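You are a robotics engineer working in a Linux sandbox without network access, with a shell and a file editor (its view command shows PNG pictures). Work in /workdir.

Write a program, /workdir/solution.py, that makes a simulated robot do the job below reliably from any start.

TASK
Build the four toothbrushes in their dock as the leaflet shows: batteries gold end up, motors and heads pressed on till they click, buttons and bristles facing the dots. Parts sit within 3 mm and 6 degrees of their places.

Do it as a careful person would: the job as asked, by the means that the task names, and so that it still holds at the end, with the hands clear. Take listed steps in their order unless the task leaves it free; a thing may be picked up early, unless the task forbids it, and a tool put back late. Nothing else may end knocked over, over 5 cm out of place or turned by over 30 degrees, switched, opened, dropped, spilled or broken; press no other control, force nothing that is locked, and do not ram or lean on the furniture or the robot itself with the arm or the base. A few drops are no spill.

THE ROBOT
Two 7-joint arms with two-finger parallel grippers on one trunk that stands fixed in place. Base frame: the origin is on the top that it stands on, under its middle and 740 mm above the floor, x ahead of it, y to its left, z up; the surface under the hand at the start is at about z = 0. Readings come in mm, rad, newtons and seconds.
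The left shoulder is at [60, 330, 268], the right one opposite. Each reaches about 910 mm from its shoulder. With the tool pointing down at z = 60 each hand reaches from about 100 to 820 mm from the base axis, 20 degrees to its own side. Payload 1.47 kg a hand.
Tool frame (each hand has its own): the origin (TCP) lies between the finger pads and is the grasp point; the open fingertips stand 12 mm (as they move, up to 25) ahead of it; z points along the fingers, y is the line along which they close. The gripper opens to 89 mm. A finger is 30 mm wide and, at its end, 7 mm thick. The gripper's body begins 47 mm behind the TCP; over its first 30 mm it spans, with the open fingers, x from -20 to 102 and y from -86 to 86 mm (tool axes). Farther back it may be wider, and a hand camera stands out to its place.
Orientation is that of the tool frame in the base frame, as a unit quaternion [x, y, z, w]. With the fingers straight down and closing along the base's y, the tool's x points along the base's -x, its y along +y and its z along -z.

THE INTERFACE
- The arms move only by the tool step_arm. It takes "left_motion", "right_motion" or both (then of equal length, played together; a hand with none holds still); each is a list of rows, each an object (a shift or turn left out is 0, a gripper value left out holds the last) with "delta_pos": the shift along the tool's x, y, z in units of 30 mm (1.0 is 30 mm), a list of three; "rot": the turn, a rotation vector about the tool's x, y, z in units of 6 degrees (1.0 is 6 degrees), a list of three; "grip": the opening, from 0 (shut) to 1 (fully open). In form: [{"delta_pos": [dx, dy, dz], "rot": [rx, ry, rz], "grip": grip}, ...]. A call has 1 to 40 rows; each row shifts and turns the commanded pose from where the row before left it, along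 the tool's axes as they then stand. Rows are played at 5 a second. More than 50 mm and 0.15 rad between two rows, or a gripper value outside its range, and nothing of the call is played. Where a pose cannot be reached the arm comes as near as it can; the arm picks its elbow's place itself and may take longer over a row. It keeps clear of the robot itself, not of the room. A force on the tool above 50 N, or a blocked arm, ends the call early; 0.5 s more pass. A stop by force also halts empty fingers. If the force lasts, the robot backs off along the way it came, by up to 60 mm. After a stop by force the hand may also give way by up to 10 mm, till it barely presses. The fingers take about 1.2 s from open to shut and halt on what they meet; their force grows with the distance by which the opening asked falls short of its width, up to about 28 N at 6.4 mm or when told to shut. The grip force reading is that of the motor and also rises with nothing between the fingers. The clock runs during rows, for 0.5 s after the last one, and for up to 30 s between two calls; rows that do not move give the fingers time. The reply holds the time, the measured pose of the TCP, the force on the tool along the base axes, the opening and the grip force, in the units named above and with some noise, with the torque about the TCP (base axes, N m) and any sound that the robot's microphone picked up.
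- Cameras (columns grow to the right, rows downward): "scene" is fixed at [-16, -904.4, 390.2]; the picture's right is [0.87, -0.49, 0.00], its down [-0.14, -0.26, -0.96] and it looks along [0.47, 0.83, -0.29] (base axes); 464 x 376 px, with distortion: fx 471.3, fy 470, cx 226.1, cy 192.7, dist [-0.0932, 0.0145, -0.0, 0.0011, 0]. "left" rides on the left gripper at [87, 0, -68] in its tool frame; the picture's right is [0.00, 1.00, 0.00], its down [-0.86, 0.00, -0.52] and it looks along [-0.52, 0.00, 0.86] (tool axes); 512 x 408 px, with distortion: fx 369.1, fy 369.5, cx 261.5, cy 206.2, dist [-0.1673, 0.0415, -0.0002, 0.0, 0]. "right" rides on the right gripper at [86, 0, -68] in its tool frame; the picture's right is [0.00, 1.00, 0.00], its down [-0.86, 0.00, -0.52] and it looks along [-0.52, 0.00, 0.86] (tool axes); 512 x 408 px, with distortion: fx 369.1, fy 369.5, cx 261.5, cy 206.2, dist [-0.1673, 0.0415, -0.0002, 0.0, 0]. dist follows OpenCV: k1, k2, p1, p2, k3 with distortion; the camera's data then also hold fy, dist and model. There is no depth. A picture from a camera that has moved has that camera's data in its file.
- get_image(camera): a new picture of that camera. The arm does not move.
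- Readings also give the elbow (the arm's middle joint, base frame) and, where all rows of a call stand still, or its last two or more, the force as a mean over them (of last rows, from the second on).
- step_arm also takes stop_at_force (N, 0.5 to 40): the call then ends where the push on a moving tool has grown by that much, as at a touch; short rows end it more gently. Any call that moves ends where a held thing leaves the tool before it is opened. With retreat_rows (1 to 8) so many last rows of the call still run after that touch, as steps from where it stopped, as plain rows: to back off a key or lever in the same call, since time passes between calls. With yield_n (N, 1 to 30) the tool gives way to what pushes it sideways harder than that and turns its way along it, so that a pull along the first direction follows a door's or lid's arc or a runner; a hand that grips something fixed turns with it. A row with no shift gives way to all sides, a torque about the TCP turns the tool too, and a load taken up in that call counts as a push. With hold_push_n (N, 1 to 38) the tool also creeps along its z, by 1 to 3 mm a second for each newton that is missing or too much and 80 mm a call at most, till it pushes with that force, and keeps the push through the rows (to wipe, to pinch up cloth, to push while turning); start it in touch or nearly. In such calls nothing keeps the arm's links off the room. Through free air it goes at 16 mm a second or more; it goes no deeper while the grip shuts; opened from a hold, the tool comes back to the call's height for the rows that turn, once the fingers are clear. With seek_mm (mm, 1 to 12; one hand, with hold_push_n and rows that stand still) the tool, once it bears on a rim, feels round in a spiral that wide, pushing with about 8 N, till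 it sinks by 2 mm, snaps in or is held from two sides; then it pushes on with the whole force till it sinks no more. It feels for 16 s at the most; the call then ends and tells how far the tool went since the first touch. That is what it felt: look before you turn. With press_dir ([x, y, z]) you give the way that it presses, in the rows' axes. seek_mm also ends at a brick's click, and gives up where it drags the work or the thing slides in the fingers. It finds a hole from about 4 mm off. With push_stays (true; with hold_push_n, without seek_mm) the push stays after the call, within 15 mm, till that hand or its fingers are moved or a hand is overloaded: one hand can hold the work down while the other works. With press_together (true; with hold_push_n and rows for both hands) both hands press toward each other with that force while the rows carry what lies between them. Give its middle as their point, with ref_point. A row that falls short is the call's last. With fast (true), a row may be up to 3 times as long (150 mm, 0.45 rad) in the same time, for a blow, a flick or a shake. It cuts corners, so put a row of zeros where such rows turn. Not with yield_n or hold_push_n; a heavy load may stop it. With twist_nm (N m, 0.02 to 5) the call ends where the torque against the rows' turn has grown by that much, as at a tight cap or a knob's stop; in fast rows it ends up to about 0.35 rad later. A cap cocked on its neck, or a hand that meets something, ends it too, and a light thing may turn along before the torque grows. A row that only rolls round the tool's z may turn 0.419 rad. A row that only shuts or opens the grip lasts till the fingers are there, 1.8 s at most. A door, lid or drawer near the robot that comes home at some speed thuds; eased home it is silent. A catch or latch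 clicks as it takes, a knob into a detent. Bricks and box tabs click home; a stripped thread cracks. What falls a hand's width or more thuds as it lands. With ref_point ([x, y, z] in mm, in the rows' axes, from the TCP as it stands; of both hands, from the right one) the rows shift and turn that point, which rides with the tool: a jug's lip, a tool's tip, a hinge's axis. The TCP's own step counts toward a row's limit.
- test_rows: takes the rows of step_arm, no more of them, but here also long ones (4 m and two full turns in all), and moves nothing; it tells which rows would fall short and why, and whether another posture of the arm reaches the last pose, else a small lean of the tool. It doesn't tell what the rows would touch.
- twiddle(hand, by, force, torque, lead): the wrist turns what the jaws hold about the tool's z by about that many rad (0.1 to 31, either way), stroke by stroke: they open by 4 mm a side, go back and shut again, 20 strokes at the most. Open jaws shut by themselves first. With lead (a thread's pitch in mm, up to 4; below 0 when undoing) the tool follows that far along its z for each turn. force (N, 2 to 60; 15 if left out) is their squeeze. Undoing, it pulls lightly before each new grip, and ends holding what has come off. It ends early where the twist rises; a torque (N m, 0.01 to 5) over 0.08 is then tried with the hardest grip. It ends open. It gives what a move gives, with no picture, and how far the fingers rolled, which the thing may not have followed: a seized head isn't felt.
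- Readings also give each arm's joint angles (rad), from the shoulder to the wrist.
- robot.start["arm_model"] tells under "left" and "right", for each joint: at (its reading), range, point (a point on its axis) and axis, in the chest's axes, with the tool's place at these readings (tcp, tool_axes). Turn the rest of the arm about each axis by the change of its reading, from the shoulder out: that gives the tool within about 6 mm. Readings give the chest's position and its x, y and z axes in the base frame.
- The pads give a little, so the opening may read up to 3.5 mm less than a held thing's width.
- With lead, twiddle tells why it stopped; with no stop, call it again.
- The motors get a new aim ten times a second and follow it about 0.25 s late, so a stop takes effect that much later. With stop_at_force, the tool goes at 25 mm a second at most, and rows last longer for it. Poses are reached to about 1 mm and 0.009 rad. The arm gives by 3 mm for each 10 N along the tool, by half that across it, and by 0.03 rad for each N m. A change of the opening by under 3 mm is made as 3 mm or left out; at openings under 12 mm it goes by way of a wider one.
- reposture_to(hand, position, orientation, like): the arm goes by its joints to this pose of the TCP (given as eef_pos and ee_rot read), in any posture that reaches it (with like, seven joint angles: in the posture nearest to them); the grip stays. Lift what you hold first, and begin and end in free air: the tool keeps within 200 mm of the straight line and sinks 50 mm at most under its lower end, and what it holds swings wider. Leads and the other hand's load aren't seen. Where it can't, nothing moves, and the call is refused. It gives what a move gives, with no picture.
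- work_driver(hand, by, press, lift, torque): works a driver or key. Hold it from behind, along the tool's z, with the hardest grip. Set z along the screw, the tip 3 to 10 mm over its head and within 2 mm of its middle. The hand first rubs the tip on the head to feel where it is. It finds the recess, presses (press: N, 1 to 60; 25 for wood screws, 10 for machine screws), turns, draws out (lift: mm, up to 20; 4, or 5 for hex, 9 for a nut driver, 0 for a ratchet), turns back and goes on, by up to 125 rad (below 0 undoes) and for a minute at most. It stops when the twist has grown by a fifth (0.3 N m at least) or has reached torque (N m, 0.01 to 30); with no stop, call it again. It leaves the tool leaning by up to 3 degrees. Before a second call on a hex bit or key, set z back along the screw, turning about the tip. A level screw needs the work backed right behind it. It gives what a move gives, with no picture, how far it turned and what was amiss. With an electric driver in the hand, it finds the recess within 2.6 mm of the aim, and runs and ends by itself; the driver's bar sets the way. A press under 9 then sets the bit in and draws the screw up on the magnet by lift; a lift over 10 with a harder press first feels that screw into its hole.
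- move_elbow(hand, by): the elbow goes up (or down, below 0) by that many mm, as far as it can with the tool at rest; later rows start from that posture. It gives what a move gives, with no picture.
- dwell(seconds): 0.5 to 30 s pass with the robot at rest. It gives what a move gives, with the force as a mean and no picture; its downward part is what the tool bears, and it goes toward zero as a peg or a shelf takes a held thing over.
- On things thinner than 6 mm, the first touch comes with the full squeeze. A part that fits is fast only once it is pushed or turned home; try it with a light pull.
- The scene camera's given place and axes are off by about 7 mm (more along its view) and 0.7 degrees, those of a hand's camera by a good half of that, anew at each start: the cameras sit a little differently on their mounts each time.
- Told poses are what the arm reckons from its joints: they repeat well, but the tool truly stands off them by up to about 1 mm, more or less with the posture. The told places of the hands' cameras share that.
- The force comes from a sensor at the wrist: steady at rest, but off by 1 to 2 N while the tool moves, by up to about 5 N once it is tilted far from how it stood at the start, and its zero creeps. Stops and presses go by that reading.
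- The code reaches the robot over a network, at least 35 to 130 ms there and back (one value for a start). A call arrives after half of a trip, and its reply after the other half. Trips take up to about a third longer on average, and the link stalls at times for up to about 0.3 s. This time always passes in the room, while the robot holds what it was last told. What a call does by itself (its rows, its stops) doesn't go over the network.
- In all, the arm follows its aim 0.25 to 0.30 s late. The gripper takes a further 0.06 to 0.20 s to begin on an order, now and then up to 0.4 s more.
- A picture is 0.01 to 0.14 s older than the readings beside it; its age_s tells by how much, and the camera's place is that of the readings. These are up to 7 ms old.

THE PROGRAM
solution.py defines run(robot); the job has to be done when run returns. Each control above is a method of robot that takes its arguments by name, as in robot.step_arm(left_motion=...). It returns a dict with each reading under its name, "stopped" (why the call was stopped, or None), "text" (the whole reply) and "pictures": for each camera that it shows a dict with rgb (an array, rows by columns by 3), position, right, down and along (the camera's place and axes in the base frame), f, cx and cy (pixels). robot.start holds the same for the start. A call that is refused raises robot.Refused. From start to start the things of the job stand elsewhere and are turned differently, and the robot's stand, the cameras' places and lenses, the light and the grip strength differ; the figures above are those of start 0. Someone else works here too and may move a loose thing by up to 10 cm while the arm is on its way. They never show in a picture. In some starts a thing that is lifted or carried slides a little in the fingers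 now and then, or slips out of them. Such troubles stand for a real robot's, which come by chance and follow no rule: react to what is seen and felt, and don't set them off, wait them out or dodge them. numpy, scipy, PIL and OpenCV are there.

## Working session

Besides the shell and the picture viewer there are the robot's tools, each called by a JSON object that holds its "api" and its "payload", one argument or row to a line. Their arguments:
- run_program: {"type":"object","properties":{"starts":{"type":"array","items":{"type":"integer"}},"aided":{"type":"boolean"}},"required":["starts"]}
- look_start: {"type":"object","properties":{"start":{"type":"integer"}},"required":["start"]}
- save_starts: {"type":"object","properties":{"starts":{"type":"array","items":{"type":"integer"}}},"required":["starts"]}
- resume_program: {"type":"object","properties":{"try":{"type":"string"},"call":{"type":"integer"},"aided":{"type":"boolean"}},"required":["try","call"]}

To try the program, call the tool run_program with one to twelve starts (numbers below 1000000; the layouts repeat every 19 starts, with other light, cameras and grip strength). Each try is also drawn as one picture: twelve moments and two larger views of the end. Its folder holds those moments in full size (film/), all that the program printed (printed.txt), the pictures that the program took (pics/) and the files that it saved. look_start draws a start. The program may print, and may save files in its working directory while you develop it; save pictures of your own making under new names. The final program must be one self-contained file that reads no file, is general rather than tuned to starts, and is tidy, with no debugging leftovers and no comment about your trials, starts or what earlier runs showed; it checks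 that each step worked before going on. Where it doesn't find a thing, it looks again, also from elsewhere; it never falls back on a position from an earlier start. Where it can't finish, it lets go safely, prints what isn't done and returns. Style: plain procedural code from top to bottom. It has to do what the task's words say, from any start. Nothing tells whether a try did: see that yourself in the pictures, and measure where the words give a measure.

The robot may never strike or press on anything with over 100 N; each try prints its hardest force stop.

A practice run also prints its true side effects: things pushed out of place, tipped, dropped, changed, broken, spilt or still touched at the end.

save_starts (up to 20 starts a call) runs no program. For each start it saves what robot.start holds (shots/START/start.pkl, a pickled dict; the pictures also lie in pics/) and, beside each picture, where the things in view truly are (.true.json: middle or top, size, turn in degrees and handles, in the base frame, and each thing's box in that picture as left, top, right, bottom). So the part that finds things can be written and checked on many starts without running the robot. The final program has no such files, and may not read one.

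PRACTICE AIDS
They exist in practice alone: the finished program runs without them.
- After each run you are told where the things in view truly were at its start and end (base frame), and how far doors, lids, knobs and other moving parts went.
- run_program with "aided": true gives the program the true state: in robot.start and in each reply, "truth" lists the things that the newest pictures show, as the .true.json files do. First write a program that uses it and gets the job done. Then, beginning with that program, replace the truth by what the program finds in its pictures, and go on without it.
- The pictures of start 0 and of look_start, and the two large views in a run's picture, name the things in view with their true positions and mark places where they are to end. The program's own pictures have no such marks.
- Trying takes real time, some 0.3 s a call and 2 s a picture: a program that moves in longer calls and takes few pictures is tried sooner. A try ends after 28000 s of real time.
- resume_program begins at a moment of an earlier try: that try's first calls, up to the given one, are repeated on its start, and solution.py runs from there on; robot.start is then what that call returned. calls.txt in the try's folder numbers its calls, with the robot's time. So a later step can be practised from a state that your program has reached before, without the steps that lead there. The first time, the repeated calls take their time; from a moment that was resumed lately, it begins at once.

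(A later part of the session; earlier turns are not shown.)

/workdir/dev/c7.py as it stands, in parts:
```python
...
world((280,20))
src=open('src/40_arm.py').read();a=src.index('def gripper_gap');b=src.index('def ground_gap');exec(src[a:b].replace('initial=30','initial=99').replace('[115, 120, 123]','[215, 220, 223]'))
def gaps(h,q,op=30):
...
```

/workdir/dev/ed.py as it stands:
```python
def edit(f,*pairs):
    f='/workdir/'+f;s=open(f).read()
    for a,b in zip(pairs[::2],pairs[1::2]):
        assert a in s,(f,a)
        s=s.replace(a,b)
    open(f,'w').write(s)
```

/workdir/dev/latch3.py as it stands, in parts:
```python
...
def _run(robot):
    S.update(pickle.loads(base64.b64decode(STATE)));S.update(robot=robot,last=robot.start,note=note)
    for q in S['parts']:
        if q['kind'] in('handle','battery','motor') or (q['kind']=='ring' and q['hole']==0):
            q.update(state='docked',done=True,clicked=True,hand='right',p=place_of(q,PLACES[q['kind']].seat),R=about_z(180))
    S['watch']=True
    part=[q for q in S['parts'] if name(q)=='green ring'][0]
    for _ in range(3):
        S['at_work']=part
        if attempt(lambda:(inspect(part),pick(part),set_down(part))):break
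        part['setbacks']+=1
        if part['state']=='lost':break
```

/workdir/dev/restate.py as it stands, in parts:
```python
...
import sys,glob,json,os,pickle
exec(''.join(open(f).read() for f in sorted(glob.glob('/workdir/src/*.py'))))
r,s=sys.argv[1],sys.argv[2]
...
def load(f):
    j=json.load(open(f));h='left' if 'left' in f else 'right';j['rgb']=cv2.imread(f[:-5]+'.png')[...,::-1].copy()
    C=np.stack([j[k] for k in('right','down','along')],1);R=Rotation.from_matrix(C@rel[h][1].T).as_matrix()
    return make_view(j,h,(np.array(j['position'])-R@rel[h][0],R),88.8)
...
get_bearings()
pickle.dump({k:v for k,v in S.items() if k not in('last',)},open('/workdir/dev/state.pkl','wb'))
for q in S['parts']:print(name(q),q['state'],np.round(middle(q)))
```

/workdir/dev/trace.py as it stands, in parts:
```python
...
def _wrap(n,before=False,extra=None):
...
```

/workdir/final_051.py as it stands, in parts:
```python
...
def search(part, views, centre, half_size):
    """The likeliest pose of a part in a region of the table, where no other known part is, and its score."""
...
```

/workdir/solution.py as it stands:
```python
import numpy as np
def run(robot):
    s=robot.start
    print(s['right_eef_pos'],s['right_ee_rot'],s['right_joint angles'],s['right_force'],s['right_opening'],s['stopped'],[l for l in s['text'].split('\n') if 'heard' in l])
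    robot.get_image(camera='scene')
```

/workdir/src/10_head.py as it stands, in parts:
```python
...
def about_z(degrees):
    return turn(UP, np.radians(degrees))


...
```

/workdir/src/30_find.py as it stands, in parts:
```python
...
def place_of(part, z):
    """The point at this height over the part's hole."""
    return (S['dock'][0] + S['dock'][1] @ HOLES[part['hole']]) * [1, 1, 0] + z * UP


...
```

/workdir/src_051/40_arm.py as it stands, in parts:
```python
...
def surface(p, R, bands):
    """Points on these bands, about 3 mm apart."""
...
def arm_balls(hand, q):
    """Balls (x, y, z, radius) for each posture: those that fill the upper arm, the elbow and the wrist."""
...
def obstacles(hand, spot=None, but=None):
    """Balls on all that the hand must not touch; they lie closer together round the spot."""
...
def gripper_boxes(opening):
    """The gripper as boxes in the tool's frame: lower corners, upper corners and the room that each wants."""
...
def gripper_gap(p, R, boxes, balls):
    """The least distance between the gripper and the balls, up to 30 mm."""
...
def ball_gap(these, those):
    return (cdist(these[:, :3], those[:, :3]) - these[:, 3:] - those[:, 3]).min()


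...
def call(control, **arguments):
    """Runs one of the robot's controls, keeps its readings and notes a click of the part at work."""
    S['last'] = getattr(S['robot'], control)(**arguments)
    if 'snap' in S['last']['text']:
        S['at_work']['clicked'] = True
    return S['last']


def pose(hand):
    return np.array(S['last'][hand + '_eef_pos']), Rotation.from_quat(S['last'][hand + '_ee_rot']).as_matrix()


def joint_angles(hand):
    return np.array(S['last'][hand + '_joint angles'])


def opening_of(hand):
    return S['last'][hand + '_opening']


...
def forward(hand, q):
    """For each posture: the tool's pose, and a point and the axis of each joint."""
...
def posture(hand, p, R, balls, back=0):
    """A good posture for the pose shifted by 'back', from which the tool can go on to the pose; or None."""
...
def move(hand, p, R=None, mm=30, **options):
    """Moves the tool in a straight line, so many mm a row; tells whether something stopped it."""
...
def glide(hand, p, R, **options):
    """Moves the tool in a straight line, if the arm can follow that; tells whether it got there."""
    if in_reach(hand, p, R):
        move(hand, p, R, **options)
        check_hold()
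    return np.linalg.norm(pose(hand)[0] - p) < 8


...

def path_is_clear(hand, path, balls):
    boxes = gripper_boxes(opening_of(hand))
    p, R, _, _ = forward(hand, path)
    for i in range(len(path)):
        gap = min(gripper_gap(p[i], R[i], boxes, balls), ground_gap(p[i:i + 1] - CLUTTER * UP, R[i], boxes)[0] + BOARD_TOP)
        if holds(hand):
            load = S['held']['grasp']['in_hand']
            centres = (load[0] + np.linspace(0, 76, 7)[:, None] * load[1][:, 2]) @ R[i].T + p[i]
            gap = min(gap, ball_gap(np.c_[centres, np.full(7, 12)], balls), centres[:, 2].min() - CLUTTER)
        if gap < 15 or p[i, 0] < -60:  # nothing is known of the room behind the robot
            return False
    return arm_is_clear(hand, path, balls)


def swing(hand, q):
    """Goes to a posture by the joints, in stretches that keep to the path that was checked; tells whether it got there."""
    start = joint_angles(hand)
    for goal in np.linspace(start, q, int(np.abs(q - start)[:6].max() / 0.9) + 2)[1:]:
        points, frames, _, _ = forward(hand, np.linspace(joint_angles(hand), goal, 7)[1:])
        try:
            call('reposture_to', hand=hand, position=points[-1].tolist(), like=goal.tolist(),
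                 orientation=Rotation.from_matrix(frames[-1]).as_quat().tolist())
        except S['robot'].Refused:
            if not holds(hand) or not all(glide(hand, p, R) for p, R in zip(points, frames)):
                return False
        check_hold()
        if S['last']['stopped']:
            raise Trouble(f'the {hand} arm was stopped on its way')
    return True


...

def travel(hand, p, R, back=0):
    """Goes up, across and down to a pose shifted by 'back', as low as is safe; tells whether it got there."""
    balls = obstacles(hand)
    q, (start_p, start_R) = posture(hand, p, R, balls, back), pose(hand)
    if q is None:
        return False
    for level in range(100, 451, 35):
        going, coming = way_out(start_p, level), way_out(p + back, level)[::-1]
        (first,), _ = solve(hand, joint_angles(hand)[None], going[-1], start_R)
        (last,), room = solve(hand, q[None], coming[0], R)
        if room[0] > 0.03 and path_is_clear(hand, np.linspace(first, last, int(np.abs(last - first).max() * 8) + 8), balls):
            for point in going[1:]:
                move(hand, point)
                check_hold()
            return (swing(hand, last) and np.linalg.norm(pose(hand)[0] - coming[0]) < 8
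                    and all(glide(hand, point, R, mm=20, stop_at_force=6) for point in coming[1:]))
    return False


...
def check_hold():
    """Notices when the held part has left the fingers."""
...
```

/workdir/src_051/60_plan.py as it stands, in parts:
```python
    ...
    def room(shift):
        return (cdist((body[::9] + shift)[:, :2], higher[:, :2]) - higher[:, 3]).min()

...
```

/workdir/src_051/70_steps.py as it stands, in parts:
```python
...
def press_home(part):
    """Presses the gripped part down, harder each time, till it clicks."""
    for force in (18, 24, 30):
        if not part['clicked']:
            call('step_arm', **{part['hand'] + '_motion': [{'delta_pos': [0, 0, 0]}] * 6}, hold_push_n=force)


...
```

```bash
cd /workdir && sed -n '46,70p' runs/055_start246/log.txt | sed 's/\.0,/,/g; s/\.0)/)/g; s/\.0\]/]/g' | cut -c1-215; cat > dev/q40.py <<'E'
import sys,glob,pickle
exec(''.join(open(f).read() for f in sorted(glob.glob('/workdir/src/*.py'))))
np.set_printoptions(precision=1,suppress=True,linewidth=200)
S.update(pickle.load(open('/workdir/dev/state.pkl','rb')))
for q in S['parts']:
    if q['kind'] in('handle','battery','motor'):q.update(state='docked',p=place_of(q,PLACES[q['kind']].seat),R=about_z(180))
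pts=np.concatenate([surface(q['p'],q['R'],SHAPES[q['kind']]) for q in S['parts'] if q['kind']=='motor']);B=np.c_[pts,0*pts[:,0]]
def rep(q):
    q=np.array([q]);p,R,j,a=forward('right',q);u,e,w=arm_balls('right',q)
    print('tcp',p[0],'elbow',j[0,3],'wrist',j[0,4],j[0,5],j[0,6],'gaps elbow %.0f wrist %.0f gripper %.0f'%(ball_gap(e[0],B),ball_gap(w[0],B),gripper_gap(p[0],R[0],gripper_boxes(36),B)))
q0=np.array([-0.738, -0.122, -0.045, 1.74, -0.003, 1.524, -2.354]);q1=np.array([2.635, 0.201, -1.374, 2.236, 0.068, 1.915, 2.972])
for t in np.linspace(0.5,1,21):rep(q0+t*(q1-q0))
E
python3 dev/q40.py
```

```text
[67|8]  CALL reposture_to right [115.6, -138.8, 205] [2.628, 0.194, -1.365, 2.238, 0.061, 1.915, 2.978] F [0.2, 0.3, 0.2] []
[69|8]  CALL step_arm right [99.9, -193.9, 169.8] [3.047, 0.347, -1.768, 2.478, 0.136, 1.794, 2.854] F [-0.1, 0.1, 0.7] []
[71|8]  CALL step_arm right [99.6, -194.5, 39.7] [2.442, 0.667, -1.052, 2.499, 0.421, 1.478, 2.662] F [-0.1, 0.4, 0.5] [([280, -70, 59], 103, 0), ([280, -70, 135], -89, 0)]
[74|9]  refine green ring (view) 1 -> None score 0.72 mid [  82.1 -256.7    4.4] tilt 0 head 0 T[-1.1  0.7  0.6] tilt 0 yaw 146.0
[74|9]  shows green ring (view) -> 0.55 
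[75|9]  CALL step_arm right [92.6, -216.3, 32.8] [2.485, 0.642, -1.056, 2.578, 0.438, 1.422, 2.672] F [0.1, 0.4, 0.7] [([280, -70, 59], 103, 0), ([280, -70, 135], -89, 0)]
[76|9]  CALL step_arm right [92.9, -217.2, 32.7] [2.487, 0.642, -1.058, 2.581, 0.438, 1.421, 2.67] F [-0.2, 0.4, 0.3] [([280, -70, 59], 103, 0), ([280, -70, 135], -89, 0)]
[77|9]  CALL step_arm right [86.8, -240.7, 25.6] [2.508, 0.625, -1.045, 2.656, 0.461, 1.368, 2.66] F [0, 0.4, 0.5] [([280, -70, 59], 103, 0), ([280, -70, 135], -89, 0)]
[78|9]   CALL step_arm right [86.9, -240.7, 25.9] [2.515, 0.616, -1.056, 2.662, 0.459, 1.361, 2.66] F [0.2, 0.2, 1.6] [([280, -70, 59], 103, 0), ([280, -70, 135], -89, 0)]
[78|9]  close_on right 20.60 -> True 20.8
[79|9]  CALL step_arm right [98.7, -193.8, 38.9] [2.435, 0.656, -1.042, 2.499, 0.417, 1.471, 2.674] F [0.1, 0.8, 0.6] [([280, -70, 59], 103, 0), ([280, -70, 135], -89, 0)]
[79|9] pick green ring -> False right in_hand [-14.    0.1  27.6] axis [ 49.6   0.  -28.7] cost 12.9 R(yaw 75.0 pitch 60) op 20.8
[79|9] > set_down green ring
[81|10]  fit_held green ring view -> None d [-0.  -0.1 -0. ] foot [-14.    0.1  27.6] T[-0.1  0.2  0.6] tilt 0 yaw 147.0 vs 0
[82|10]  CALL step_arm right [99.3, -193.5, 169.3] [2.962, 0.578, -1.696, 2.471, 0.232, 1.834, 2.667] F [-0.2, 0.2, 0.3] [([280, -70, 135], -89, 0)]
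[83|10]  CALL step_arm right [114, -138.6, 380.8] [2.81, 0.724, -1.892, 1.878, 0, 2.407, 2.328] F [0, 0.4, 0.4] []
[84|10]  CALL reposture_to right [201, -103.5, 302.7] [2.059, 0.586, -1.229, 1.747, 0.042, 2.337, 1.133] F [-0.2, 0.1, 0.4] []
[85|10]  CALL reposture_to right [268, -97.7, 259.5] [1.3, 0.482, -0.578, 1.62, 0.093, 2.269, -0.089] F [-0.4, 0.8, 0] [([280, -70, 59], 103, 0), ([280, -70, 135], -89, 0)]
[86|10]  CALL reposture_to right [331.8, -97.5, 288.3] [0.588, 0.384, 0.023, 1.485, 0.145, 2.206, -1.326] F [-0.4, 1, 0] [([280, -70, 59], 103, 0), ([280, -70, 135], -89, 0)]
[87|10]  CALL reposture_to right [387.4, -120.6, 380.1] [-0.122, 0.269, 0.628, 1.358, 0.194, 2.14, -2.546] F [0, 0.7, -0.6] [([280, -70, 59], 103, 0), ([280, -70, 135], -89, 0)]
[89|10]  CALL step_arm right [388.1, -121.2, 95.7] [-0.094, 0.463, 0.565, 1.946, 0.058, 1.396, -2.672] F [0, 0.9, -0.2] [([280, -70, 59], 103, 0), ([280, -70, 135], -89, 0)]
[91|10]    stop [388.6, -120.3, 46] [0.4, 1.4, 0.9]  []
[91|10]    OPENING 20.8 -> 20.0 26.1
[91|10]  CALL step_arm right [388.6, -120.3, 46] [-0.072, 0.565, 0.539, 1.963, 0.012, 1.285, -2.665] F [0.4, 1.4, 0.9] [([280, -70, 59], 103, 0), ([280, -70, 135], -89, 0)]
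[92|10]   CALL step_arm right [387.4, -120.7, 46] [-0.073, 0.562, 0.541, 1.969, 0.014, 1.281, -2.665] F [-0.3, 1.4, 0.1] [([280, -70, 59], 103, 0), ([280, -70, 135], -89, 0)]
tcp [ 376.9 -245.   234. ] elbow [ 117.8 -308.1  559.3] wrist [ 450.8 -228.9  481. ] [ 450.8 -228.9  481. ] [ 459.  -226.6  358. ] gaps elbow 382 wrist 273 gripper 30
tcp [ 365.8 -230.7  229.9] elbow [ 117.5 -303.   558.9] wrist [ 444.8 -207.9  474.7] [ 444.8 -207.9  474.7] [ 449.8 -206.7  351.5] gaps elbow 372 wrist 254 gripper 30
tcp [ 354.  -217.3  226. ] elbow [ 116.6 -297.8  558.5] wrist [ 437.5 -187.3  468.5] [ 437.5 -187.3  468.5] [ 439.6 -187.5  345.3] gaps elbow 363 wrist 235 gripper 30
tcp [ 341.6 -204.9  222.5] elbow [ 115.3 -292.5  558.2] wrist [ 429.  -167.1  462.5] [ 429.  -167.1  462.5] [ 428.3 -169.2  339.3] gaps elbow 354 wrist 217 gripper 30
tcp [ 328.8 -193.6  219.2] elbow [ 113.3 -287.3  557.8] wrist [ 419.2 -147.6  456.7] [ 419.2 -147.6  456.7] [ 416.  -151.6  333.6] gaps elbow 346 wrist 199 gripper 30
tcp [ 315.6 -183.2  216.3] elbow [ 110.9 -282.2  557.4] wrist [ 408.2 -128.7  451.1] [ 408.2 -128.7  451.1] [ 402.8 -135.   328.2] gaps elbow 339 wrist 182 gripper 30
tcp [ 302.1 -173.8  213.7] elbow [ 107.9 -277.2  557.1] wrist [ 396.1 -110.5  445.7] [ 396.1 -110.5  445.7] [ 388.9 -119.4  323. ] gaps elbow 332 wrist 166 gripper 30
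tcp [ 288.3 -165.5  211.4] elbow [ 104.3 -272.5  556.7] wrist [383.  -93.2 440.6] [383.  -93.2 440.6] [ 374.1 -104.8  318.2] gaps elbow 326 wrist 151 gripper 30
tcp [ 274.4 -158.1  209.4] elbow [ 100.3 -268.   556.4] wrist [368.8 -76.8 435.6] [368.8 -76.8 435.6] [358.7 -91.2 313.6] gaps elbow 321 wrist 137 gripper 30
tcp [ 260.4 -151.7  207.7] elbow [  95.8 -263.8  556.1] wrist [353.8 -61.3 430.8] [353.8 -61.3 430.8] [342.7 -78.7 309.3] gaps elbow 317 wrist 125 gripper 30
tcp [ 246.3 -146.3  206.2] elbow [  90.8 -260.   555.8] wrist [337.9 -46.8 426.3] [337.9 -46.8 426.3] [326.2 -67.3 305.3] gaps elbow 313 wrist 115 gripper 27
tcp [ 232.3 -141.8  205.1] elbow [  85.3 -256.7  555.5] wrist [321.2 -33.4 422. ] [321.2 -33.4 422. ] [309.3 -56.9 301.6] gaps elbow 311 wrist 108 gripper 21
tcp [ 218.4 -138.2  204.1] elbow [  79.5 -253.8  555.1] wrist [303.8 -21.1 417.9] [303.8 -21.1 417.9] [292.  -47.7 298.1] gaps elbow 310 wrist 99 gripper 19
tcp [ 204.5 -135.5  203.5] elbow [  73.3 -251.4  554.9] wrist [285.7  -9.9 414. ] [285.7  -9.9 414. ] [274.4 -39.6 294.9] gaps elbow 310 wrist 93 gripper 20
tcp [ 190.9 -133.6  203.1] elbow [  66.9 -249.5  554.6] wrist [267.2   0.2 410.4] [267.2   0.2 410.4] [256.6 -32.6 292. ] gaps elbow 311 wrist 90 gripper 26
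tcp [ 177.5 -132.6  202.9] elbow [  60.2 -248.3  554.3] wrist [248.2   9.1 406.9] [248.2   9.1 406.9] [238.7 -26.6 289.4] gaps elbow 312 wrist 89 gripper 30
tcp [ 164.3 -132.3  202.9] elbow [  53.3 -247.6  554. ] wrist [228.8  16.7 403.8] [228.8  16.7 403.8] [220.7 -21.8 287. ] gaps elbow 315 wrist 93 gripper 30
tcp [ 151.4 -132.7  203.2] elbow [  46.2 -247.7  553.8] wrist [209.1  23.2 400.8] [209.1  23.2 400.8] [202.6 -18.1 284.8] gaps elbow 319 wrist 98 gripper 30
tcp [ 138.9 -133.9  203.6] elbow [  39.1 -248.3  553.6] wrist [189.2  28.4 398.1] [189.2  28.4 398.1] [184.7 -15.4 283. ] gaps elbow 323 wrist 107 gripper 30
tcp [ 126.8 -135.8  204.3] elbow [  32.  -249.7  553.3] wrist [169.1  32.5 395.6] [169.1  32.5 395.6] [166.8 -13.7 281.3] gaps elbow 328 wrist 117 gripper 30
tcp [ 115.  -138.3  205.1] elbow [  25.  -251.7  553.1] wrist [149.1  35.3 393.3] [149.1  35.3 393.3] [149.1 -13.  279.9] gaps elbow 334 wrist 129 gripper 30
```

View /workdir/runs/057_start246/film.png

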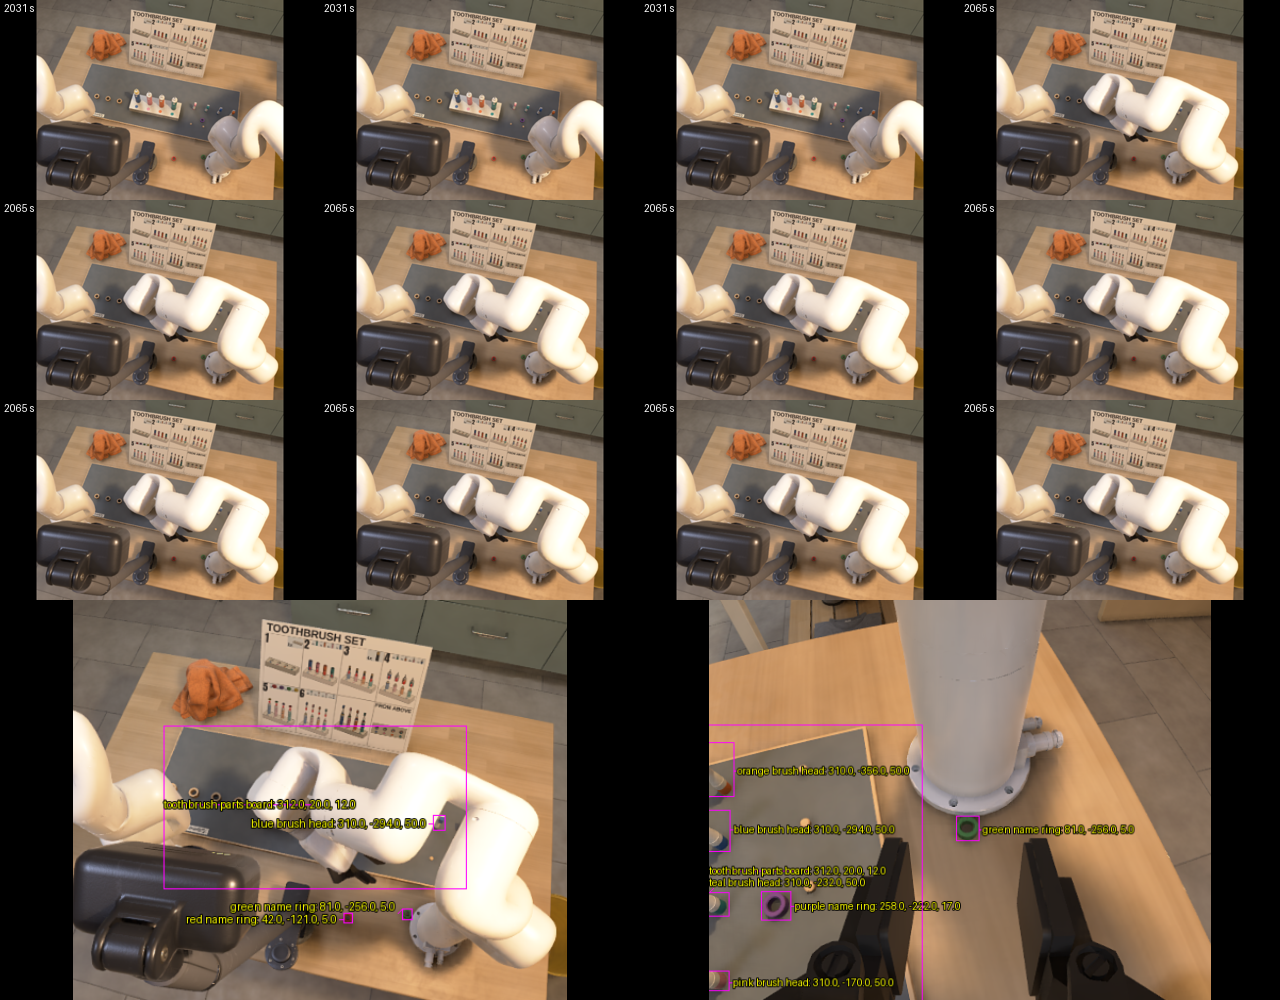

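{"api": "resume_program", "payload": {
  "try": "051_start246",
  "call": 1418,
  "aided": true
}}

```text
start 246: the program ran to its end; ended at 2085 s after 1 calls; force stops 0; side effects: wb ring pink is still touched; picture: runs/058_start246/film.png
truly, at the start (base frame, mm): blue brush handle middle [297.0, 353.0, 51.0], turned -24.0 degrees; toothbrush battery middle [247.0, 216.0, 37.0], turned -32.0 degrees; yellow name ring middle [259.0, -390.0, 17.0], turned -118.0 degrees; pink brush handle middle [377.0, 44.0, 51.0], turned -73.0 degrees; toothbrush battery middle [128.0, 207.0, 7.0], turned -89.0 degrees; green name ring middle [81.0, -256.0, 5.0], turned 146.0 degrees; orange brush handle middle [388.0, 492.0, 12.0], turned 176.0 degrees; toothbrush battery middle [126.0, 257.0, 7.0], turned 88.0 degrees; purple name ring middle [258.0, -222.0, 17.0], turned -94.0 degrees; teal brush handle middle [409.0, 250.0, 51.0], turned 104.0 degrees; toothbrush battery middle [267.0, 396.0, 37.0], turned -90.0 degrees; red name ring middle [42.0, -121.0, 5.0], turned -88.0 degrees; blue brush motor middle [495.0, -213.0, 13.0], turned 15.0 degrees; blue brush head middle [310.0, -294.0, 50.0], turned -90.0 degrees; pink brush motor middle [456.0, -360.0, 24.0], turned 168.0 degrees; pink brush head middle [310.0, -170.0, 50.0], turned -90.0 degrees
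truly, at the end (base frame, mm): blue brush handle middle [280.0, 110.0, 59.0], turned -26.0 degrees; yellow name ring middle [280.0, 110.0, 149.0], turned -119.0 degrees; pink brush handle middle [280.0, 50.0, 59.0], turned -74.0 degrees; green name ring middle [95.0, -210.0, 17.0], turned 146.0 degrees; orange brush handle middle [280.0, -10.0, 59.0], turned 95.0 degrees; purple name ring middle [258.0, -222.0, 17.0], turned -94.0 degrees; teal brush handle middle [280.0, -70.0, 59.0], turned 103.0 degrees; red name ring middle [42.0, -121.0, 5.0], turned -88.0 degrees; blue brush motor middle [280.0, 110.0, 135.0], turned -90.0 degrees; blue brush head middle [310.0, -294.0, 50.0], turned -90.0 degrees; pink brush motor middle [280.0, 50.0, 135.0], turned -90.0 degrees; pink brush head middle [310.0, -170.0, 50.0], turned -90.0 degrees; orange brush motor middle [280.0, -10.0, 135.0], turned -90.0 degrees; orange brush head middle [310.0, -356.0, 50.0], turned -90.0 degrees; teal brush motor middle [280.0, -70.0, 135.0], turned -89.0 degrees; teal brush head middle [310.0, -232.0, 50.0], turned -90.0 degrees
[99.4, -193.7, 39.0] [-0.528, 0.686, -0.306, -0.396] [2.436, 0.661, -1.044, 2.498, 0.415, 1.475, 2.672] [0.2, 0.1, 0.2] 20.8 None []
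```

{"api": "resume_program", "payload": {
  "try": "051_start246",
  "call": 1425,
  "aided": true
}}

```text
start 246: the program ran to its end; ended at 2094 s after 1 calls; force stops 0; side effects: wb ring pink is still touched; picture: runs/059_start246/film.png
truly, at the start (base frame, mm): blue brush handle middle [297.0, 353.0, 51.0], turned -24.0 degrees; toothbrush battery middle [247.0, 216.0, 37.0], turned -32.0 degrees; yellow name ring middle [259.0, -390.0, 17.0], turned -118.0 degrees; pink brush handle middle [377.0, 44.0, 51.0], turned -73.0 degrees; toothbrush battery middle [128.0, 207.0, 7.0], turned -89.0 degrees; green name ring middle [81.0, -256.0, 5.0], turned 146.0 degrees; orange brush handle middle [388.0, 492.0, 12.0], turned 176.0 degrees; toothbrush battery middle [126.0, 257.0, 7.0], turned 88.0 degrees; purple name ring middle [258.0, -222.0, 17.0], turned -94.0 degrees; teal brush handle middle [409.0, 250.0, 51.0], turned 104.0 degrees; toothbrush battery middle [267.0, 396.0, 37.0], turned -90.0 degrees; red name ring middle [42.0, -121.0, 5.0], turned -88.0 degrees; blue brush motor middle [495.0, -213.0, 13.0], turned 15.0 degrees; blue brush head middle [310.0, -294.0, 50.0], turned -90.0 degrees; pink brush motor middle [456.0, -360.0, 24.0], turned 168.0 degrees; pink brush head middle [310.0, -170.0, 50.0], turned -90.0 degrees
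truly, at the end (base frame, mm): blue brush handle middle [279.0, 110.0, 59.0], turned -26.0 degrees; yellow name ring middle [279.0, 111.0, 149.0], turned -119.0 degrees; pink brush handle middle [279.0, 50.0, 59.0], turned -75.0 degrees; green name ring middle [400.0, -161.0, 179.0], turned 162.0 degrees; orange brush handle middle [279.0, -10.0, 59.0], turned 97.0 degrees; purple name ring middle [258.0, -222.0, 17.0], turned -94.0 degrees; teal brush handle middle [279.0, -69.0, 59.0], turned 101.0 degrees; red name ring middle [42.0, -121.0, 5.0], turned -88.0 degrees; blue brush motor middle [279.0, 111.0, 135.0], turned -91.0 degrees; blue brush head middle [310.0, -294.0, 50.0], turned -90.0 degrees; pink brush motor middle [279.0, 50.0, 135.0], turned -91.0 degrees; pink brush head middle [310.0, -170.0, 50.0], turned -90.0 degrees; orange brush motor middle [279.0, -10.0, 135.0], turned -88.0 degrees; orange brush head middle [310.0, -356.0, 50.0], turned -90.0 degrees; teal brush motor middle [279.0, -70.0, 136.0], turned -92.0 degrees; teal brush head middle [310.0, -232.0, 50.0], turned -90.0 degrees
[400.7, -153.7, 205.6] [-0.669, 0.669, -0.229, -0.229] [0.73, 0.079, 0.031, 2.058, -0.463, 1.504, 2.485] [0.4, 0.1, 0.6] 20.8 None []
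```

{"api": "resume_program", "payload": {
  "try": "051_start246",
  "call": 1422,
  "aided": true
}}

```text
start 246: the program ran to its end; ended at 2090 s after 1 calls; force stops 0; side effects: wb ring pink is still touched; picture: runs/060_start246/film.png
truly, at the start (base frame, mm): blue brush handle middle [297.0, 353.0, 51.0], turned -24.0 degrees; toothbrush battery middle [247.0, 216.0, 37.0], turned -32.0 degrees; yellow name ring middle [259.0, -390.0, 17.0], turned -118.0 degrees; pink brush handle middle [377.0, 44.0, 51.0], turned -73.0 degrees; toothbrush battery middle [128.0, 207.0, 7.0], turned -89.0 degrees; green name ring middle [81.0, -256.0, 5.0], turned 146.0 degrees; orange brush handle middle [388.0, 492.0, 12.0], turned 176.0 degrees; toothbrush battery middle [126.0, 257.0, 7.0], turned 88.0 degrees; purple name ring middle [258.0, -222.0, 17.0], turned -94.0 degrees; teal brush handle middle [409.0, 250.0, 51.0], turned 104.0 degrees; toothbrush battery middle [267.0, 396.0, 37.0], turned -90.0 degrees; red name ring middle [42.0, -121.0, 5.0], turned -88.0 degrees; blue brush motor middle [495.0, -213.0, 13.0], turned 15.0 degrees; blue brush head middle [310.0, -294.0, 50.0], turned -90.0 degrees; pink brush motor middle [456.0, -360.0, 24.0], turned 168.0 degrees; pink brush head middle [310.0, -170.0, 50.0], turned -90.0 degrees
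truly, at the end (base frame, mm): green name ring middle [111.0, -153.0, 183.0], turned 146.0 degrees; purple name ring middle [258.0, -222.0, 17.0], turned -94.0 degrees; teal brush handle middle [280.0, -70.0, 59.0], turned 103.0 degrees; blue brush head middle [310.0, -294.0, 50.0], turned -90.0 degrees; pink brush head middle [310.0, -170.0, 50.0], turned -90.0 degrees; orange brush head middle [310.0, -356.0, 50.0], turned -90.0 degrees; teal brush motor middle [280.0, -70.0, 135.0], turned -89.0 degrees; teal brush head middle [310.0, -232.0, 50.0], turned -90.0 degrees; toothbrush dock middle [272.0, 20.0, 30.0], turned -90.0 degrees; toothbrush parts board middle [312.0, 20.0, 12.0], turned -90.0 degrees
[116.0, -136.5, 204.9] [-0.527, 0.685, -0.305, -0.399] [2.721, 0.632, -1.55, 2.215, 0.218, 1.976, 2.611] [-0.3, 0.1, 0.1] 20.8 None []
```

```bash
cd /workdir && cat >> dev/q40.py <<'E'
print()
q0=np.array([2.721, 0.632, -1.55, 2.215, 0.218, 1.976, 2.611]);q1=np.array([0.73, 0.079, 0.031, 2.058, -0.463, 1.504, 2.485])
T=place_of(S['parts'][17],0)
for t in np.linspace(0,1,31):
    q=q0+t*(q1-q0);p,R,_,_=forward('right',q[None]);p,R=p[0],R[0]
    bx=gripper_boxes(20.8);loc=(B[:,:3]-p)@R
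    d=np.linalg.norm(np.maximum(np.maximum(bx[0]-loc[:,None],loc[:,None]-bx[1]),0),axis=2);i,k=np.unravel_index(d.argmin(),d.shape)
    print('%.2f'%t,p,'gap %.1f box %d'%(d.min(),k),'local',loc[i],'pt',B[i,:3],'lean %.0f'%np.degrees(np.arccos(-R[2,2])))
print(len(np.linspace(q0,q1,int(np.abs(q1-q0).max()*8)+8)))
E
python3 dev/q40.py | tail -33
```

```text
0.00 [ 116.1 -136.9  204.8] gap 99.8 box 9 local [ -80.6 -141.2  -75.7] pt [279.6 -71.2 172. ] lean 60
0.03 [ 126.  -138.5  200. ] gap 87.9 box 9 local [ -73.6 -131.4  -79. ] pt [279.6 -71.2 172. ] lean 61
0.07 [ 135.6 -140.1  195.3] gap 76.5 box 9 local [ -66.8 -121.9  -82. ] pt [279.6 -71.2 172. ] lean 62
0.10 [ 145.  -141.8  190.8] gap 65.5 box 9 local [ -60.2 -112.6  -84.6] pt [279.6 -71.2 172. ] lean 63
0.13 [ 154.1 -143.4  186.4] gap 55.0 box 9 local [ -53.9 -103.7  -86.7] pt [279.6 -71.2 172. ] lean 64
0.17 [ 163.  -145.   182.1] gap 45.0 box 9 local [-48.  -94.9 -88.6] pt [279.6 -71.2 172. ] lean 64
0.20 [ 171.7 -146.5  178. ] gap 35.6 box 9 local [-42.6 -86.3 -90. ] pt [279.6 -71.2 172. ] lean 65
0.23 [ 180.2 -147.9  174.1] gap 26.8 box 9 local [-37.8 -77.8 -91. ] pt [279.6 -71.2 172. ] lean 65
0.27 [ 188.6 -149.1  170.3] gap 18.5 box 9 local [-33.5 -69.5 -91.6] pt [279.6 -71.2 172. ] lean 65
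0.30 [ 196.9 -150.2  166.8] gap 10.3 box 9 local [-30.  -61.3 -91.9] pt [279.6 -71.2 172. ] lean 65
0.33 [ 205.2 -151.   163.5] gap 2.1 box 9 local [-27.  -53.1 -91.8] pt [279.6 -71.2 172. ] lean 64
0.37 [ 213.4 -151.7  160.5] gap 0.0 box 9 local [-36.9 -47.1 -85.3] pt [279.6 -71.2 158.4] lean 64
0.40 [ 221.7 -152.1  157.8] gap 0.0 box 9 local [-37.7 -39.8 -83.1] pt [279.6 -71.2 155.7] lean 63
0.43 [ 230.  -152.4  155.5] gap 0.0 box 9 local [-38.  -39.6 -80.9] pt [286.6 -72.8 153. ] lean 63
0.47 [ 238.4 -152.4  153.6] gap 0.0 box 9 local [-36.3 -27.8 -80.6] pt [283.  -71.2 155.7] lean 62
0.50 [ 247.  -152.3  152.1] gap 0.0 box 9 local [-35.2 -18.6 -80.7] pt [282.2 -69.8 158.4] lean 61
0.53 [ 255.7 -152.   151.1] gap 0.0 box 9 local [-31.7  -9.9 -80.8] pt [282.2 -69.8 163.9] lean 59
0.57 [ 264.6 -151.6  150.6] gap 0.0 box 9 local [-29.   -1.1 -80.7] pt [282.2 -69.8 169.3] lean 58
0.60 [ 273.8 -151.1  150.6] gap 1.0 box 9 local [-29.2   7.2 -79. ] pt [282.2 -69.8 172. ] lean 57
0.63 [ 283.2 -150.5  151.3] gap 4.6 box 9 local [-32.2  15.1 -75.4] pt [282.2 -69.8 172. ] lean 55
0.67 [ 292.8 -149.9  152.6] gap 8.5 box 9 local [-35.7  23.  -71.5] pt [282.2 -69.8 172. ] lean 53
0.70 [ 302.8 -149.4  154.5] gap 12.8 box 9 local [-39.7  31.2 -67.3] pt [282.2 -69.8 172. ] lean 52
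0.73 [ 313.  -149.   157.2] gap 18.2 box 9 local [-44.   39.5 -62.8] pt [282.2 -69.8 172. ] lean 50
0.77 [ 323.4 -148.7  160.6] gap 24.4 box 9 local [-48.7  48.1 -58.1] pt [282.2 -69.8 172. ] lean 48
0.80 [ 334.1 -148.5  164.7] gap 30.1 box 8 local [-51.6  56.8 -51.1] pt [282.2 -72.7 172. ] lean 47
0.83 [ 345.  -148.6  169.6] gap 37.8 box 8 local [-56.7  66.1 -46.2] pt [282.2 -72.7 172. ] lean 45
0.87 [ 356.  -149.   175.3] gap 47.4 box 8 local [-62.   75.8 -41.2] pt [282.2 -72.7 172. ] lean 43
0.90 [ 367.2 -149.7  181.8] gap 58.3 box 8 local [-67.5  85.9 -36.3] pt [282.2 -72.7 172. ] lean 42
0.93 [ 378.4 -150.8  189. ] gap 70.1 box 8 local [-73.2  96.4 -31.6] pt [282.2 -72.7 172. ] lean 40
0.97 [ 389.7 -152.2  197. ] gap 82.5 box 8 local [-78.9 107.4 -27.2] pt [282.2 -72.7 172. ] lean 39
1.00 [ 400.9 -154.   205.7] gap 95.4 box 8 local [-85.9 118.  -24. ] pt [283.  -71.2 172. ] lean 38
23
```

```bash
cd /workdir && cp final_051.py solution.py && ls -d runs/*/log.txt | wc -l; python3 - <<'E'
import glob,re,numpy as np
for kind in('motor','head'):
    Z=[]
    for f in sorted(glob.glob('/workdir/runs/0[2-4]*/log.txt')):
        L=open(f).read().split('\n')
        for i,l in enumerate(L):
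            m=re.search(r'press_home \w+ %s -> None (\w+) \[(.*?)\] \[(.*?)\]'%kind,l)
            if m and 'snap' in L[i-1]:
                F=[float(x) for x in m[3].split(',')];Z.append(F)
    Z=np.array(Z);print(kind,len(Z),np.percentile(Z[:,2],[0,5,25,50,75,95,100]),'side',np.percentile(np.hypot(Z[:,0],Z[:,1]),[50,95,100]))
E
grep -h -B3 "press_home .* head" runs/04[0-3]*/log.txt | cut -c1-170 | head -24
```

```text
97
motor 125 [16.6 16.9 17.4 17.8 18.3 18.8 19.2] side [2.86530976 4.8016278  5.99332963]
head 110 [ 9.4   10.045 10.8   11.2   11.9   13.5   17.2  ] side [1.0198039  2.72407598 3.39411255]
[1824|288]   fit_target blue head view -> ([330.7 111.2   0. ],True) 
[1830|288]     stop [331.2, 111.7, 225.3] [-0.8, 1.6, -0.5]  []
[1831|288]     sound [331.9, 112.5, 213.3] [-0.6, 0.7, 11.7] None ['heard: snap']
[1831|288]  press_home blue head -> None True [331.9 112.5 213.3] [-0.6, 0.7, 11.7]
--
[1881|297]   fit_target pink head view -> ([330.6  50.6   0. ],True) 
[1883|297]     stop [331.5, 50.9, 225.4] [-0.8, 1.5, -0.7]  []
[1884|297]     sound [332.9, 52.5, 212.4] [-1.0, 0.8, 11.8] None ['heard: snap']
[1884|297]  press_home pink head -> None True [332.9  52.5 212.4] [-1.0, 0.8, 11.8]
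--
[2021|326]   fit_target orange head view -> ([330.5  -9.3   0. ],True) 
[2023|326]     stop [330.6, -9.1, 246.3] [-0.7, 1.7, -0.9]  []
[2024|326]     sound [332.2, -7.9, 233.8] [-1.6, 1.1, 12.2] None ['heard: snap']
[2024|326]  press_home orange head -> None True [332.2  -7.9 233.8] [-1.6, 1.1, 12.2]
--
[2157|355]   fit_target teal head view -> ([331.2 -69.1   0. ],True) 
[2163|355]     stop [333.8, -68.9, 235.8] [-0.7, 1.5, -0.6]  []
[2164|355]     sound [335.1, -67.6, 223.8] [-1.0, 1.1, 11.1] None ['heard: snap']
[2164|355]  press_home teal head -> None True [335.1 -67.6 223.8] [-1.0, 1.1, 11.1]
--
[2273|361]   fit_target pink head view -> ([329.4  -0.6   0. ],True) 
[2279|361]     stop [330.5, -0.5, 225.2] [0.4, -1.9, 1.2]  []
[2280|361]     sound [331.3, 0.4, 212.9] [0.1, -2.2, 10.4] None ['heard: snap']
[2280|361]  press_home pink head -> None True [331.3   0.4 212.9] [0.1, -2.2, 10.4]
```

```bash
cd /workdir && python3 - <<'E'
exec(open('dev/ed.py').read())
edit('src/40_arm.py',
'''def path_is_clear(hand, path, balls):
    boxes = gripper_boxes(opening_of(hand))
    p, R, _, _ = forward(hand, path)
''','''def path_is_clear(hand, start, goal, balls, room):
    """Whether the arm can go by its joints from one posture to another, with so much room round the hand and its load."""
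    path, boxes = np.linspace(start, goal, int(np.abs(goal - start).max() * 12) + 8), gripper_boxes(opening_of(hand))
    p, R, _, _ = forward(hand, path)
''',
'''        if gap < 15 or p[i, 0] < -60:''','''        if gap < room or p[i, 0] < -60:''',
'''def swing(hand, q):
    """Goes to a posture by the joints, in stretches that keep to the path that was checked; tells whether it got there."""
    start = joint_angles(hand)
    for goal in np.linspace(start, q, int(np.abs(q - start)[:6].max() / 0.9) + 2)[1:]:
        points, frames, _, _ = forward(hand, np.linspace(joint_angles(hand), goal, 7)[1:])
''','''def swing(hand, q, balls):
    """Goes to a posture by the joints, in short stretches, and tells whether it got there.

    On straight moves the arm picks its own elbow, so the path is checked from the posture that it has each time."""
    for stretches in range(int(np.abs(q - joint_angles(hand))[:6].max() / 0.9) + 1, 0, -1):
        start = joint_angles(hand)
        if not path_is_clear(hand, start, q, balls, 11):
            return False
        goal = start + (q - start) / stretches
        points, frames, _, _ = forward(hand, np.linspace(start, goal, 7)[1:])
''',
'''def travel(hand, p, R, back=0):
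    """Goes up, across and down to a pose shifted by 'back', as low as is safe; tells whether it got there."""
    balls = obstacles(hand)
    q, (start_p, start_R) = posture(hand, p, R, balls, back), pose(hand)
    if q is None:
        return False
    for level in range(100, 451, 35):
        going, coming''','''def way_is_clear(hand, way, R, balls):
    """Whether gripper and wrist pass all things where a way out leads sideways."""
    boxes, things = gripper_boxes(opening_of(hand)), balls[balls[:, 3] == 0]
    wrist = np.c_[-np.outer((175, 225, 275), R[:, 2]), np.full(3, 46)]
    return all(min(gripper_gap(p, R, boxes, things), ball_gap(wrist + [*p, 0], things)) > 8
               for one, two in zip(way, way[1:]) if np.linalg.norm((two - one)[:2]) > 1 for p in np.linspace(one, two, 8))


def travel(hand, p, R, back=0):
    """Goes up, across and down to a pose shifted by 'back', as low as is safe; tells whether it got there."""
    balls = obstacles(hand)
    q = posture(hand, p, R, balls, back)
    if q is None:
        return False
    for level in range(100, 451, 35):
        start_p, start_R = pose(hand)
        going, coming''',
'''        if room[0] > 0.03 and path_is_clear(hand, np.linspace(first, last, int(np.abs(last - first).max() * 8) + 8), balls):
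            for point in going[1:]:
                move(hand, point)
                check_hold()
            return (swing(hand, last) and np.linalg.norm(pose(hand)[0] - coming[0]) < 8
                    and all(glide(hand, point, R, mm=20, stop_at_force=6) for point in coming[1:]))
''','''        if (room[0] > 0.03 and path_is_clear(hand, first, last, balls, 15)
                and way_is_clear(hand, going, start_R, balls) and way_is_clear(hand, coming, R, balls)):
            for point in going[1:]:
                move(hand, point)
                check_hold()
            if swing(hand, last, balls):
                return (np.linalg.norm(pose(hand)[0] - coming[0]) < 8
                        and all(glide(hand, point, R, mm=20, stop_at_force=6) for point in coming[1:]))
''')
edit('src/70_steps.py',
'''    """Presses the gripped part down, harder each time, till it clicks."""
    for force in (18, 24, 30):
        if not part['clicked']:
            call('step_arm', **{part['hand'] + '_motion': [{'delta_pos': [0, 0, 0]}] * 6}, hold_push_n=force)
''','''    """Presses the gripped part down, harder each time, till it clicks; a head for so long that its motor is pressed again too."""
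    rows = [{'delta_pos': [0, 0, 0]}] * (14 if part['kind'] == 'head' else 6)
    for force in (19, 24, 30):
        if not part['clicked']:
            call('step_arm', **{part['hand'] + '_motion': rows}, hold_push_n=force)
''')
E
grep -n "path_is_clear\|swing(" src/*.py dev/trace.py dev/faults.py; cat dev/faults.py; cat dev/build.sh
```

```text
src/40_arm.py:218:def path_is_clear(hand, start, goal, balls, room):
src/40_arm.py:233:def swing(hand, q, balls):
src/40_arm.py:239:        if not path_is_clear(hand, start, q, balls, 11):
src/40_arm.py:282:        if (room[0] > 0.03 and path_is_clear(hand, first, last, balls, 15)
src/40_arm.py:287:            if swing(hand, last, balls):


# ---- development: drops parts near the dock on purpose
_carry=carry_to_place
_F={}
def carry_to_place(part):
    if not _F:
        _F['rng']=np.random.default_rng(int(abs(S['robot'].start['left_eef_pos'][0])*1000))
        _F['todo']={(k,int(h)) for k,n in _DROPS for h in _F['rng'].permutation(4)[:n]}
    v=_carry(part);key=(part['kind'],part['hole'])
    if key in _F['todo']:
        _F['todo'].remove(key);h=part['hand'];r=_F['rng']
        move(h,pose(h)[0]+[r.uniform(-50,70),r.uniform(-30,30)+30*SIDE[h],25])
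        note('FAULT drop',name(part),pose(h)[0]);set_opening(h,part['grasp']['width']+12);call('dwell',seconds=0.5);close_on(h,0);check_hold()
    return v
_DROPS=[('handle',1),('battery',1),('motor',1),('ring',2),('head',2)]
_pick=pick
_G={}
def pick(part,*a):
    if not _G:
        _G['rng']=np.random.default_rng(int(abs(S['robot'].start['right_eef_pos'][0])*1000))
        _G['todo']={(k,int(h)) for k,n in _DROPS2 for h in _G['rng'].permutation(4)[:n]}
    d=_pick(part,*a);key=(part['kind'],part['hole'])
    if key in _G['todo']:
        _G['todo'].remove(key);h=part['hand'];r=_G['rng']
        up=r.uniform(0,70);lift(h,up)
        if up>40 and np.linalg.norm(off_post(pose(h)[0]))>200:move(h,pose(h)[0]+[r.uniform(-30,10),-r.uniform(0,60)*SIDE[h],0],stop_at_force=4)
        note('FAULT early drop',name(part),pose(h)[0]);set_opening(h,part['grasp']['width']+12);call('dwell',seconds=0.5);close_on(h,0);check_hold()
    return d
_DROPS2=[('handle',1),('battery',1),('motor',1),('ring',1),('head',2)]
_DROPS=[('battery',1),('motor',1),('ring',1),('head',2)]
_wrap('shift_out',True)
cd /workdir; cat src/*.py dev/trace.py > solution.py; python3 -m py_compile solution.py && echo built
```

```bash
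cd /workdir && python3 - <<'E'
import glob,base64,pickle
src=''.join(open(f).read() for f in sorted(glob.glob('src/*.py')))
h=open('dev/latch3.py').read()
h=h[:h.index("    part=[q for q")]+'''    S['parts'][8]['state']='held'
    _wrap('swing')
    print(travel('right',np.array([400.7,-153.7,46]),Rotation.from_quat([-0.669,0.669,-0.229,-0.229]).as_matrix(),HOVER*UP))
'''
open('solution.py','w').write(src+open('dev/trace.py').read()+'\nSTATE='+repr(base64.b64encode(open('dev/state.pkl','rb').read()))+'\n'+h)
E
python3 -m py_compile solution.py
```

```text
(no output)
```

{"api": "resume_program", "payload": {
  "try": "051_start246",
  "call": 1418,
  "aided": true
}}

```text
start 246: the program ran to its end; ended at 2102 s after 15 calls; force stops 0; side effects: wb ring pink is still touched; picture: runs/061_start246/film.png
truly, at the start (base frame, mm): blue brush handle middle [297.0, 353.0, 51.0], turned -24.0 degrees; toothbrush battery middle [247.0, 216.0, 37.0], turned -32.0 degrees; yellow name ring middle [259.0, -390.0, 17.0], turned -118.0 degrees; pink brush handle middle [377.0, 44.0, 51.0], turned -73.0 degrees; toothbrush battery middle [128.0, 207.0, 7.0], turned -89.0 degrees; green name ring middle [81.0, -256.0, 5.0], turned 146.0 degrees; orange brush handle middle [388.0, 492.0, 12.0], turned 176.0 degrees; toothbrush battery middle [126.0, 257.0, 7.0], turned 88.0 degrees; purple name ring middle [258.0, -222.0, 17.0], turned -94.0 degrees; teal brush handle middle [409.0, 250.0, 51.0], turned 104.0 degrees; toothbrush battery middle [267.0, 396.0, 37.0], turned -90.0 degrees; red name ring middle [42.0, -121.0, 5.0], turned -88.0 degrees; blue brush motor middle [495.0, -213.0, 13.0], turned 15.0 degrees; blue brush head middle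 [310.0, -294.0, 50.0], turned -90.0 degrees; pink brush motor middle [456.0, -360.0, 24.0], turned 168.0 degrees; pink brush head middle [310.0, -170.0, 50.0], turned -90.0 degrees
truly, at the end (base frame, mm): blue brush handle middle [280.0, 110.0, 59.0], turned -26.0 degrees; yellow name ring middle [280.0, 110.0, 149.0], turned -119.0 degrees; pink brush handle middle [280.0, 50.0, 59.0], turned -74.0 degrees; green name ring middle [400.0, -161.0, 69.0], turned 162.0 degrees; orange brush handle middle [280.0, -10.0, 59.0], turned 95.0 degrees; purple name ring middle [258.0, -222.0, 17.0], turned -94.0 degrees; teal brush handle middle [280.0, -70.0, 59.0], turned 103.0 degrees; red name ring middle [42.0, -121.0, 5.0], turned -88.0 degrees; blue brush motor middle [280.0, 110.0, 135.0], turned -90.0 degrees; blue brush head middle [310.0, -294.0, 50.0], turned -90.0 degrees; pink brush motor middle [280.0, 50.0, 135.0], turned -90.0 degrees; pink brush head middle [310.0, -170.0, 50.0], turned -90.0 degrees; orange brush motor middle [280.0, -10.0, 135.0], turned -90.0 degrees; teal brush motor middle [280.0, -70.0, 135.0], turned -89.0 degrees; teal brush head middle [310.0, -232.0, 50.0], turned -90.0 degrees; toothbrush parts board middle [312.0, 20.0, 12.0], turned -90.0 degrees
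True
```

```bash
cd /workdir && cp final_051.py solution.py; sed 's/\.0,/,/g; s/\.0)/)/g; s/\.0\]/]/g' runs/061_start246/log.txt | cut -c1-215
```

```text
[1|0] CALL step_arm right [99.8, -193.6, 170.1] [2.955, 0.583, -1.693, 2.468, 0.23, 1.838, 2.658] F [0, 0.3, 0.2] [([280, -70, 135], -89, 0)]
[2|0] CALL step_arm right [115.5, -138.3, 205.3] [2.733, 0.63, -1.562, 2.222, 0.218, 1.976, 2.611] F [0.1, 0.1, 0] [([280, -70, 59], 103, 0), ([280, -70, 135], -89, 0)]
[2|0] swing right [ 0.7  0.1  0.   2.1 -0.5  1.5  2.5] arr -> False 
[3|0] CALL step_arm right [115, -138.3, 275.2] [2.827, 0.656, -1.742, 2.115, 0.141, 2.155, 2.534] F [-0.1, 0.5, 0.1] [([280, -70, 135], -89, 0)]
[4|0]  CALL reposture_to right [215.1, -145.6, 222.9] [2.112, 0.429, -1.127, 2.053, -0.065, 1.997, 2.505] F [-0.3, 0.1, 0.2] []
[5|0]  CALL reposture_to right [303.3, -146.6, 211.1] [1.401, 0.223, -0.518, 1.99, -0.265, 1.841, 2.461] F [-0.1, 0, 0.1] [([280, -70, 59], 103, 0), ([280, -70, 135], -89, 0)]
[6|0]  CALL reposture_to right [400.7, -154.2, 275.9] [0.831, 0.016, -0.059, 1.934, -0.456, 1.674, 2.403] F [0.3, 0.2, 0.5] [([280, -70, 59], 103, 0), ([280, -70, 135], -89, 0)]
[6|0] swing right [ 0.7  0.   0.   1.9 -0.5  1.7  2.4] arr -> True 
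[8|0] CALL step_arm right [400.8, -153.8, 95.2] [0.709, 0.26, 0.031, 2.164, -0.501, 1.246, 2.609] F [0.3, 0.1, 0.6] [([280, -70, 59], 103, 0), ([280, -70, 135], -89, 0)]
[8|0] END real 12 cpu 0 sim 2102
```

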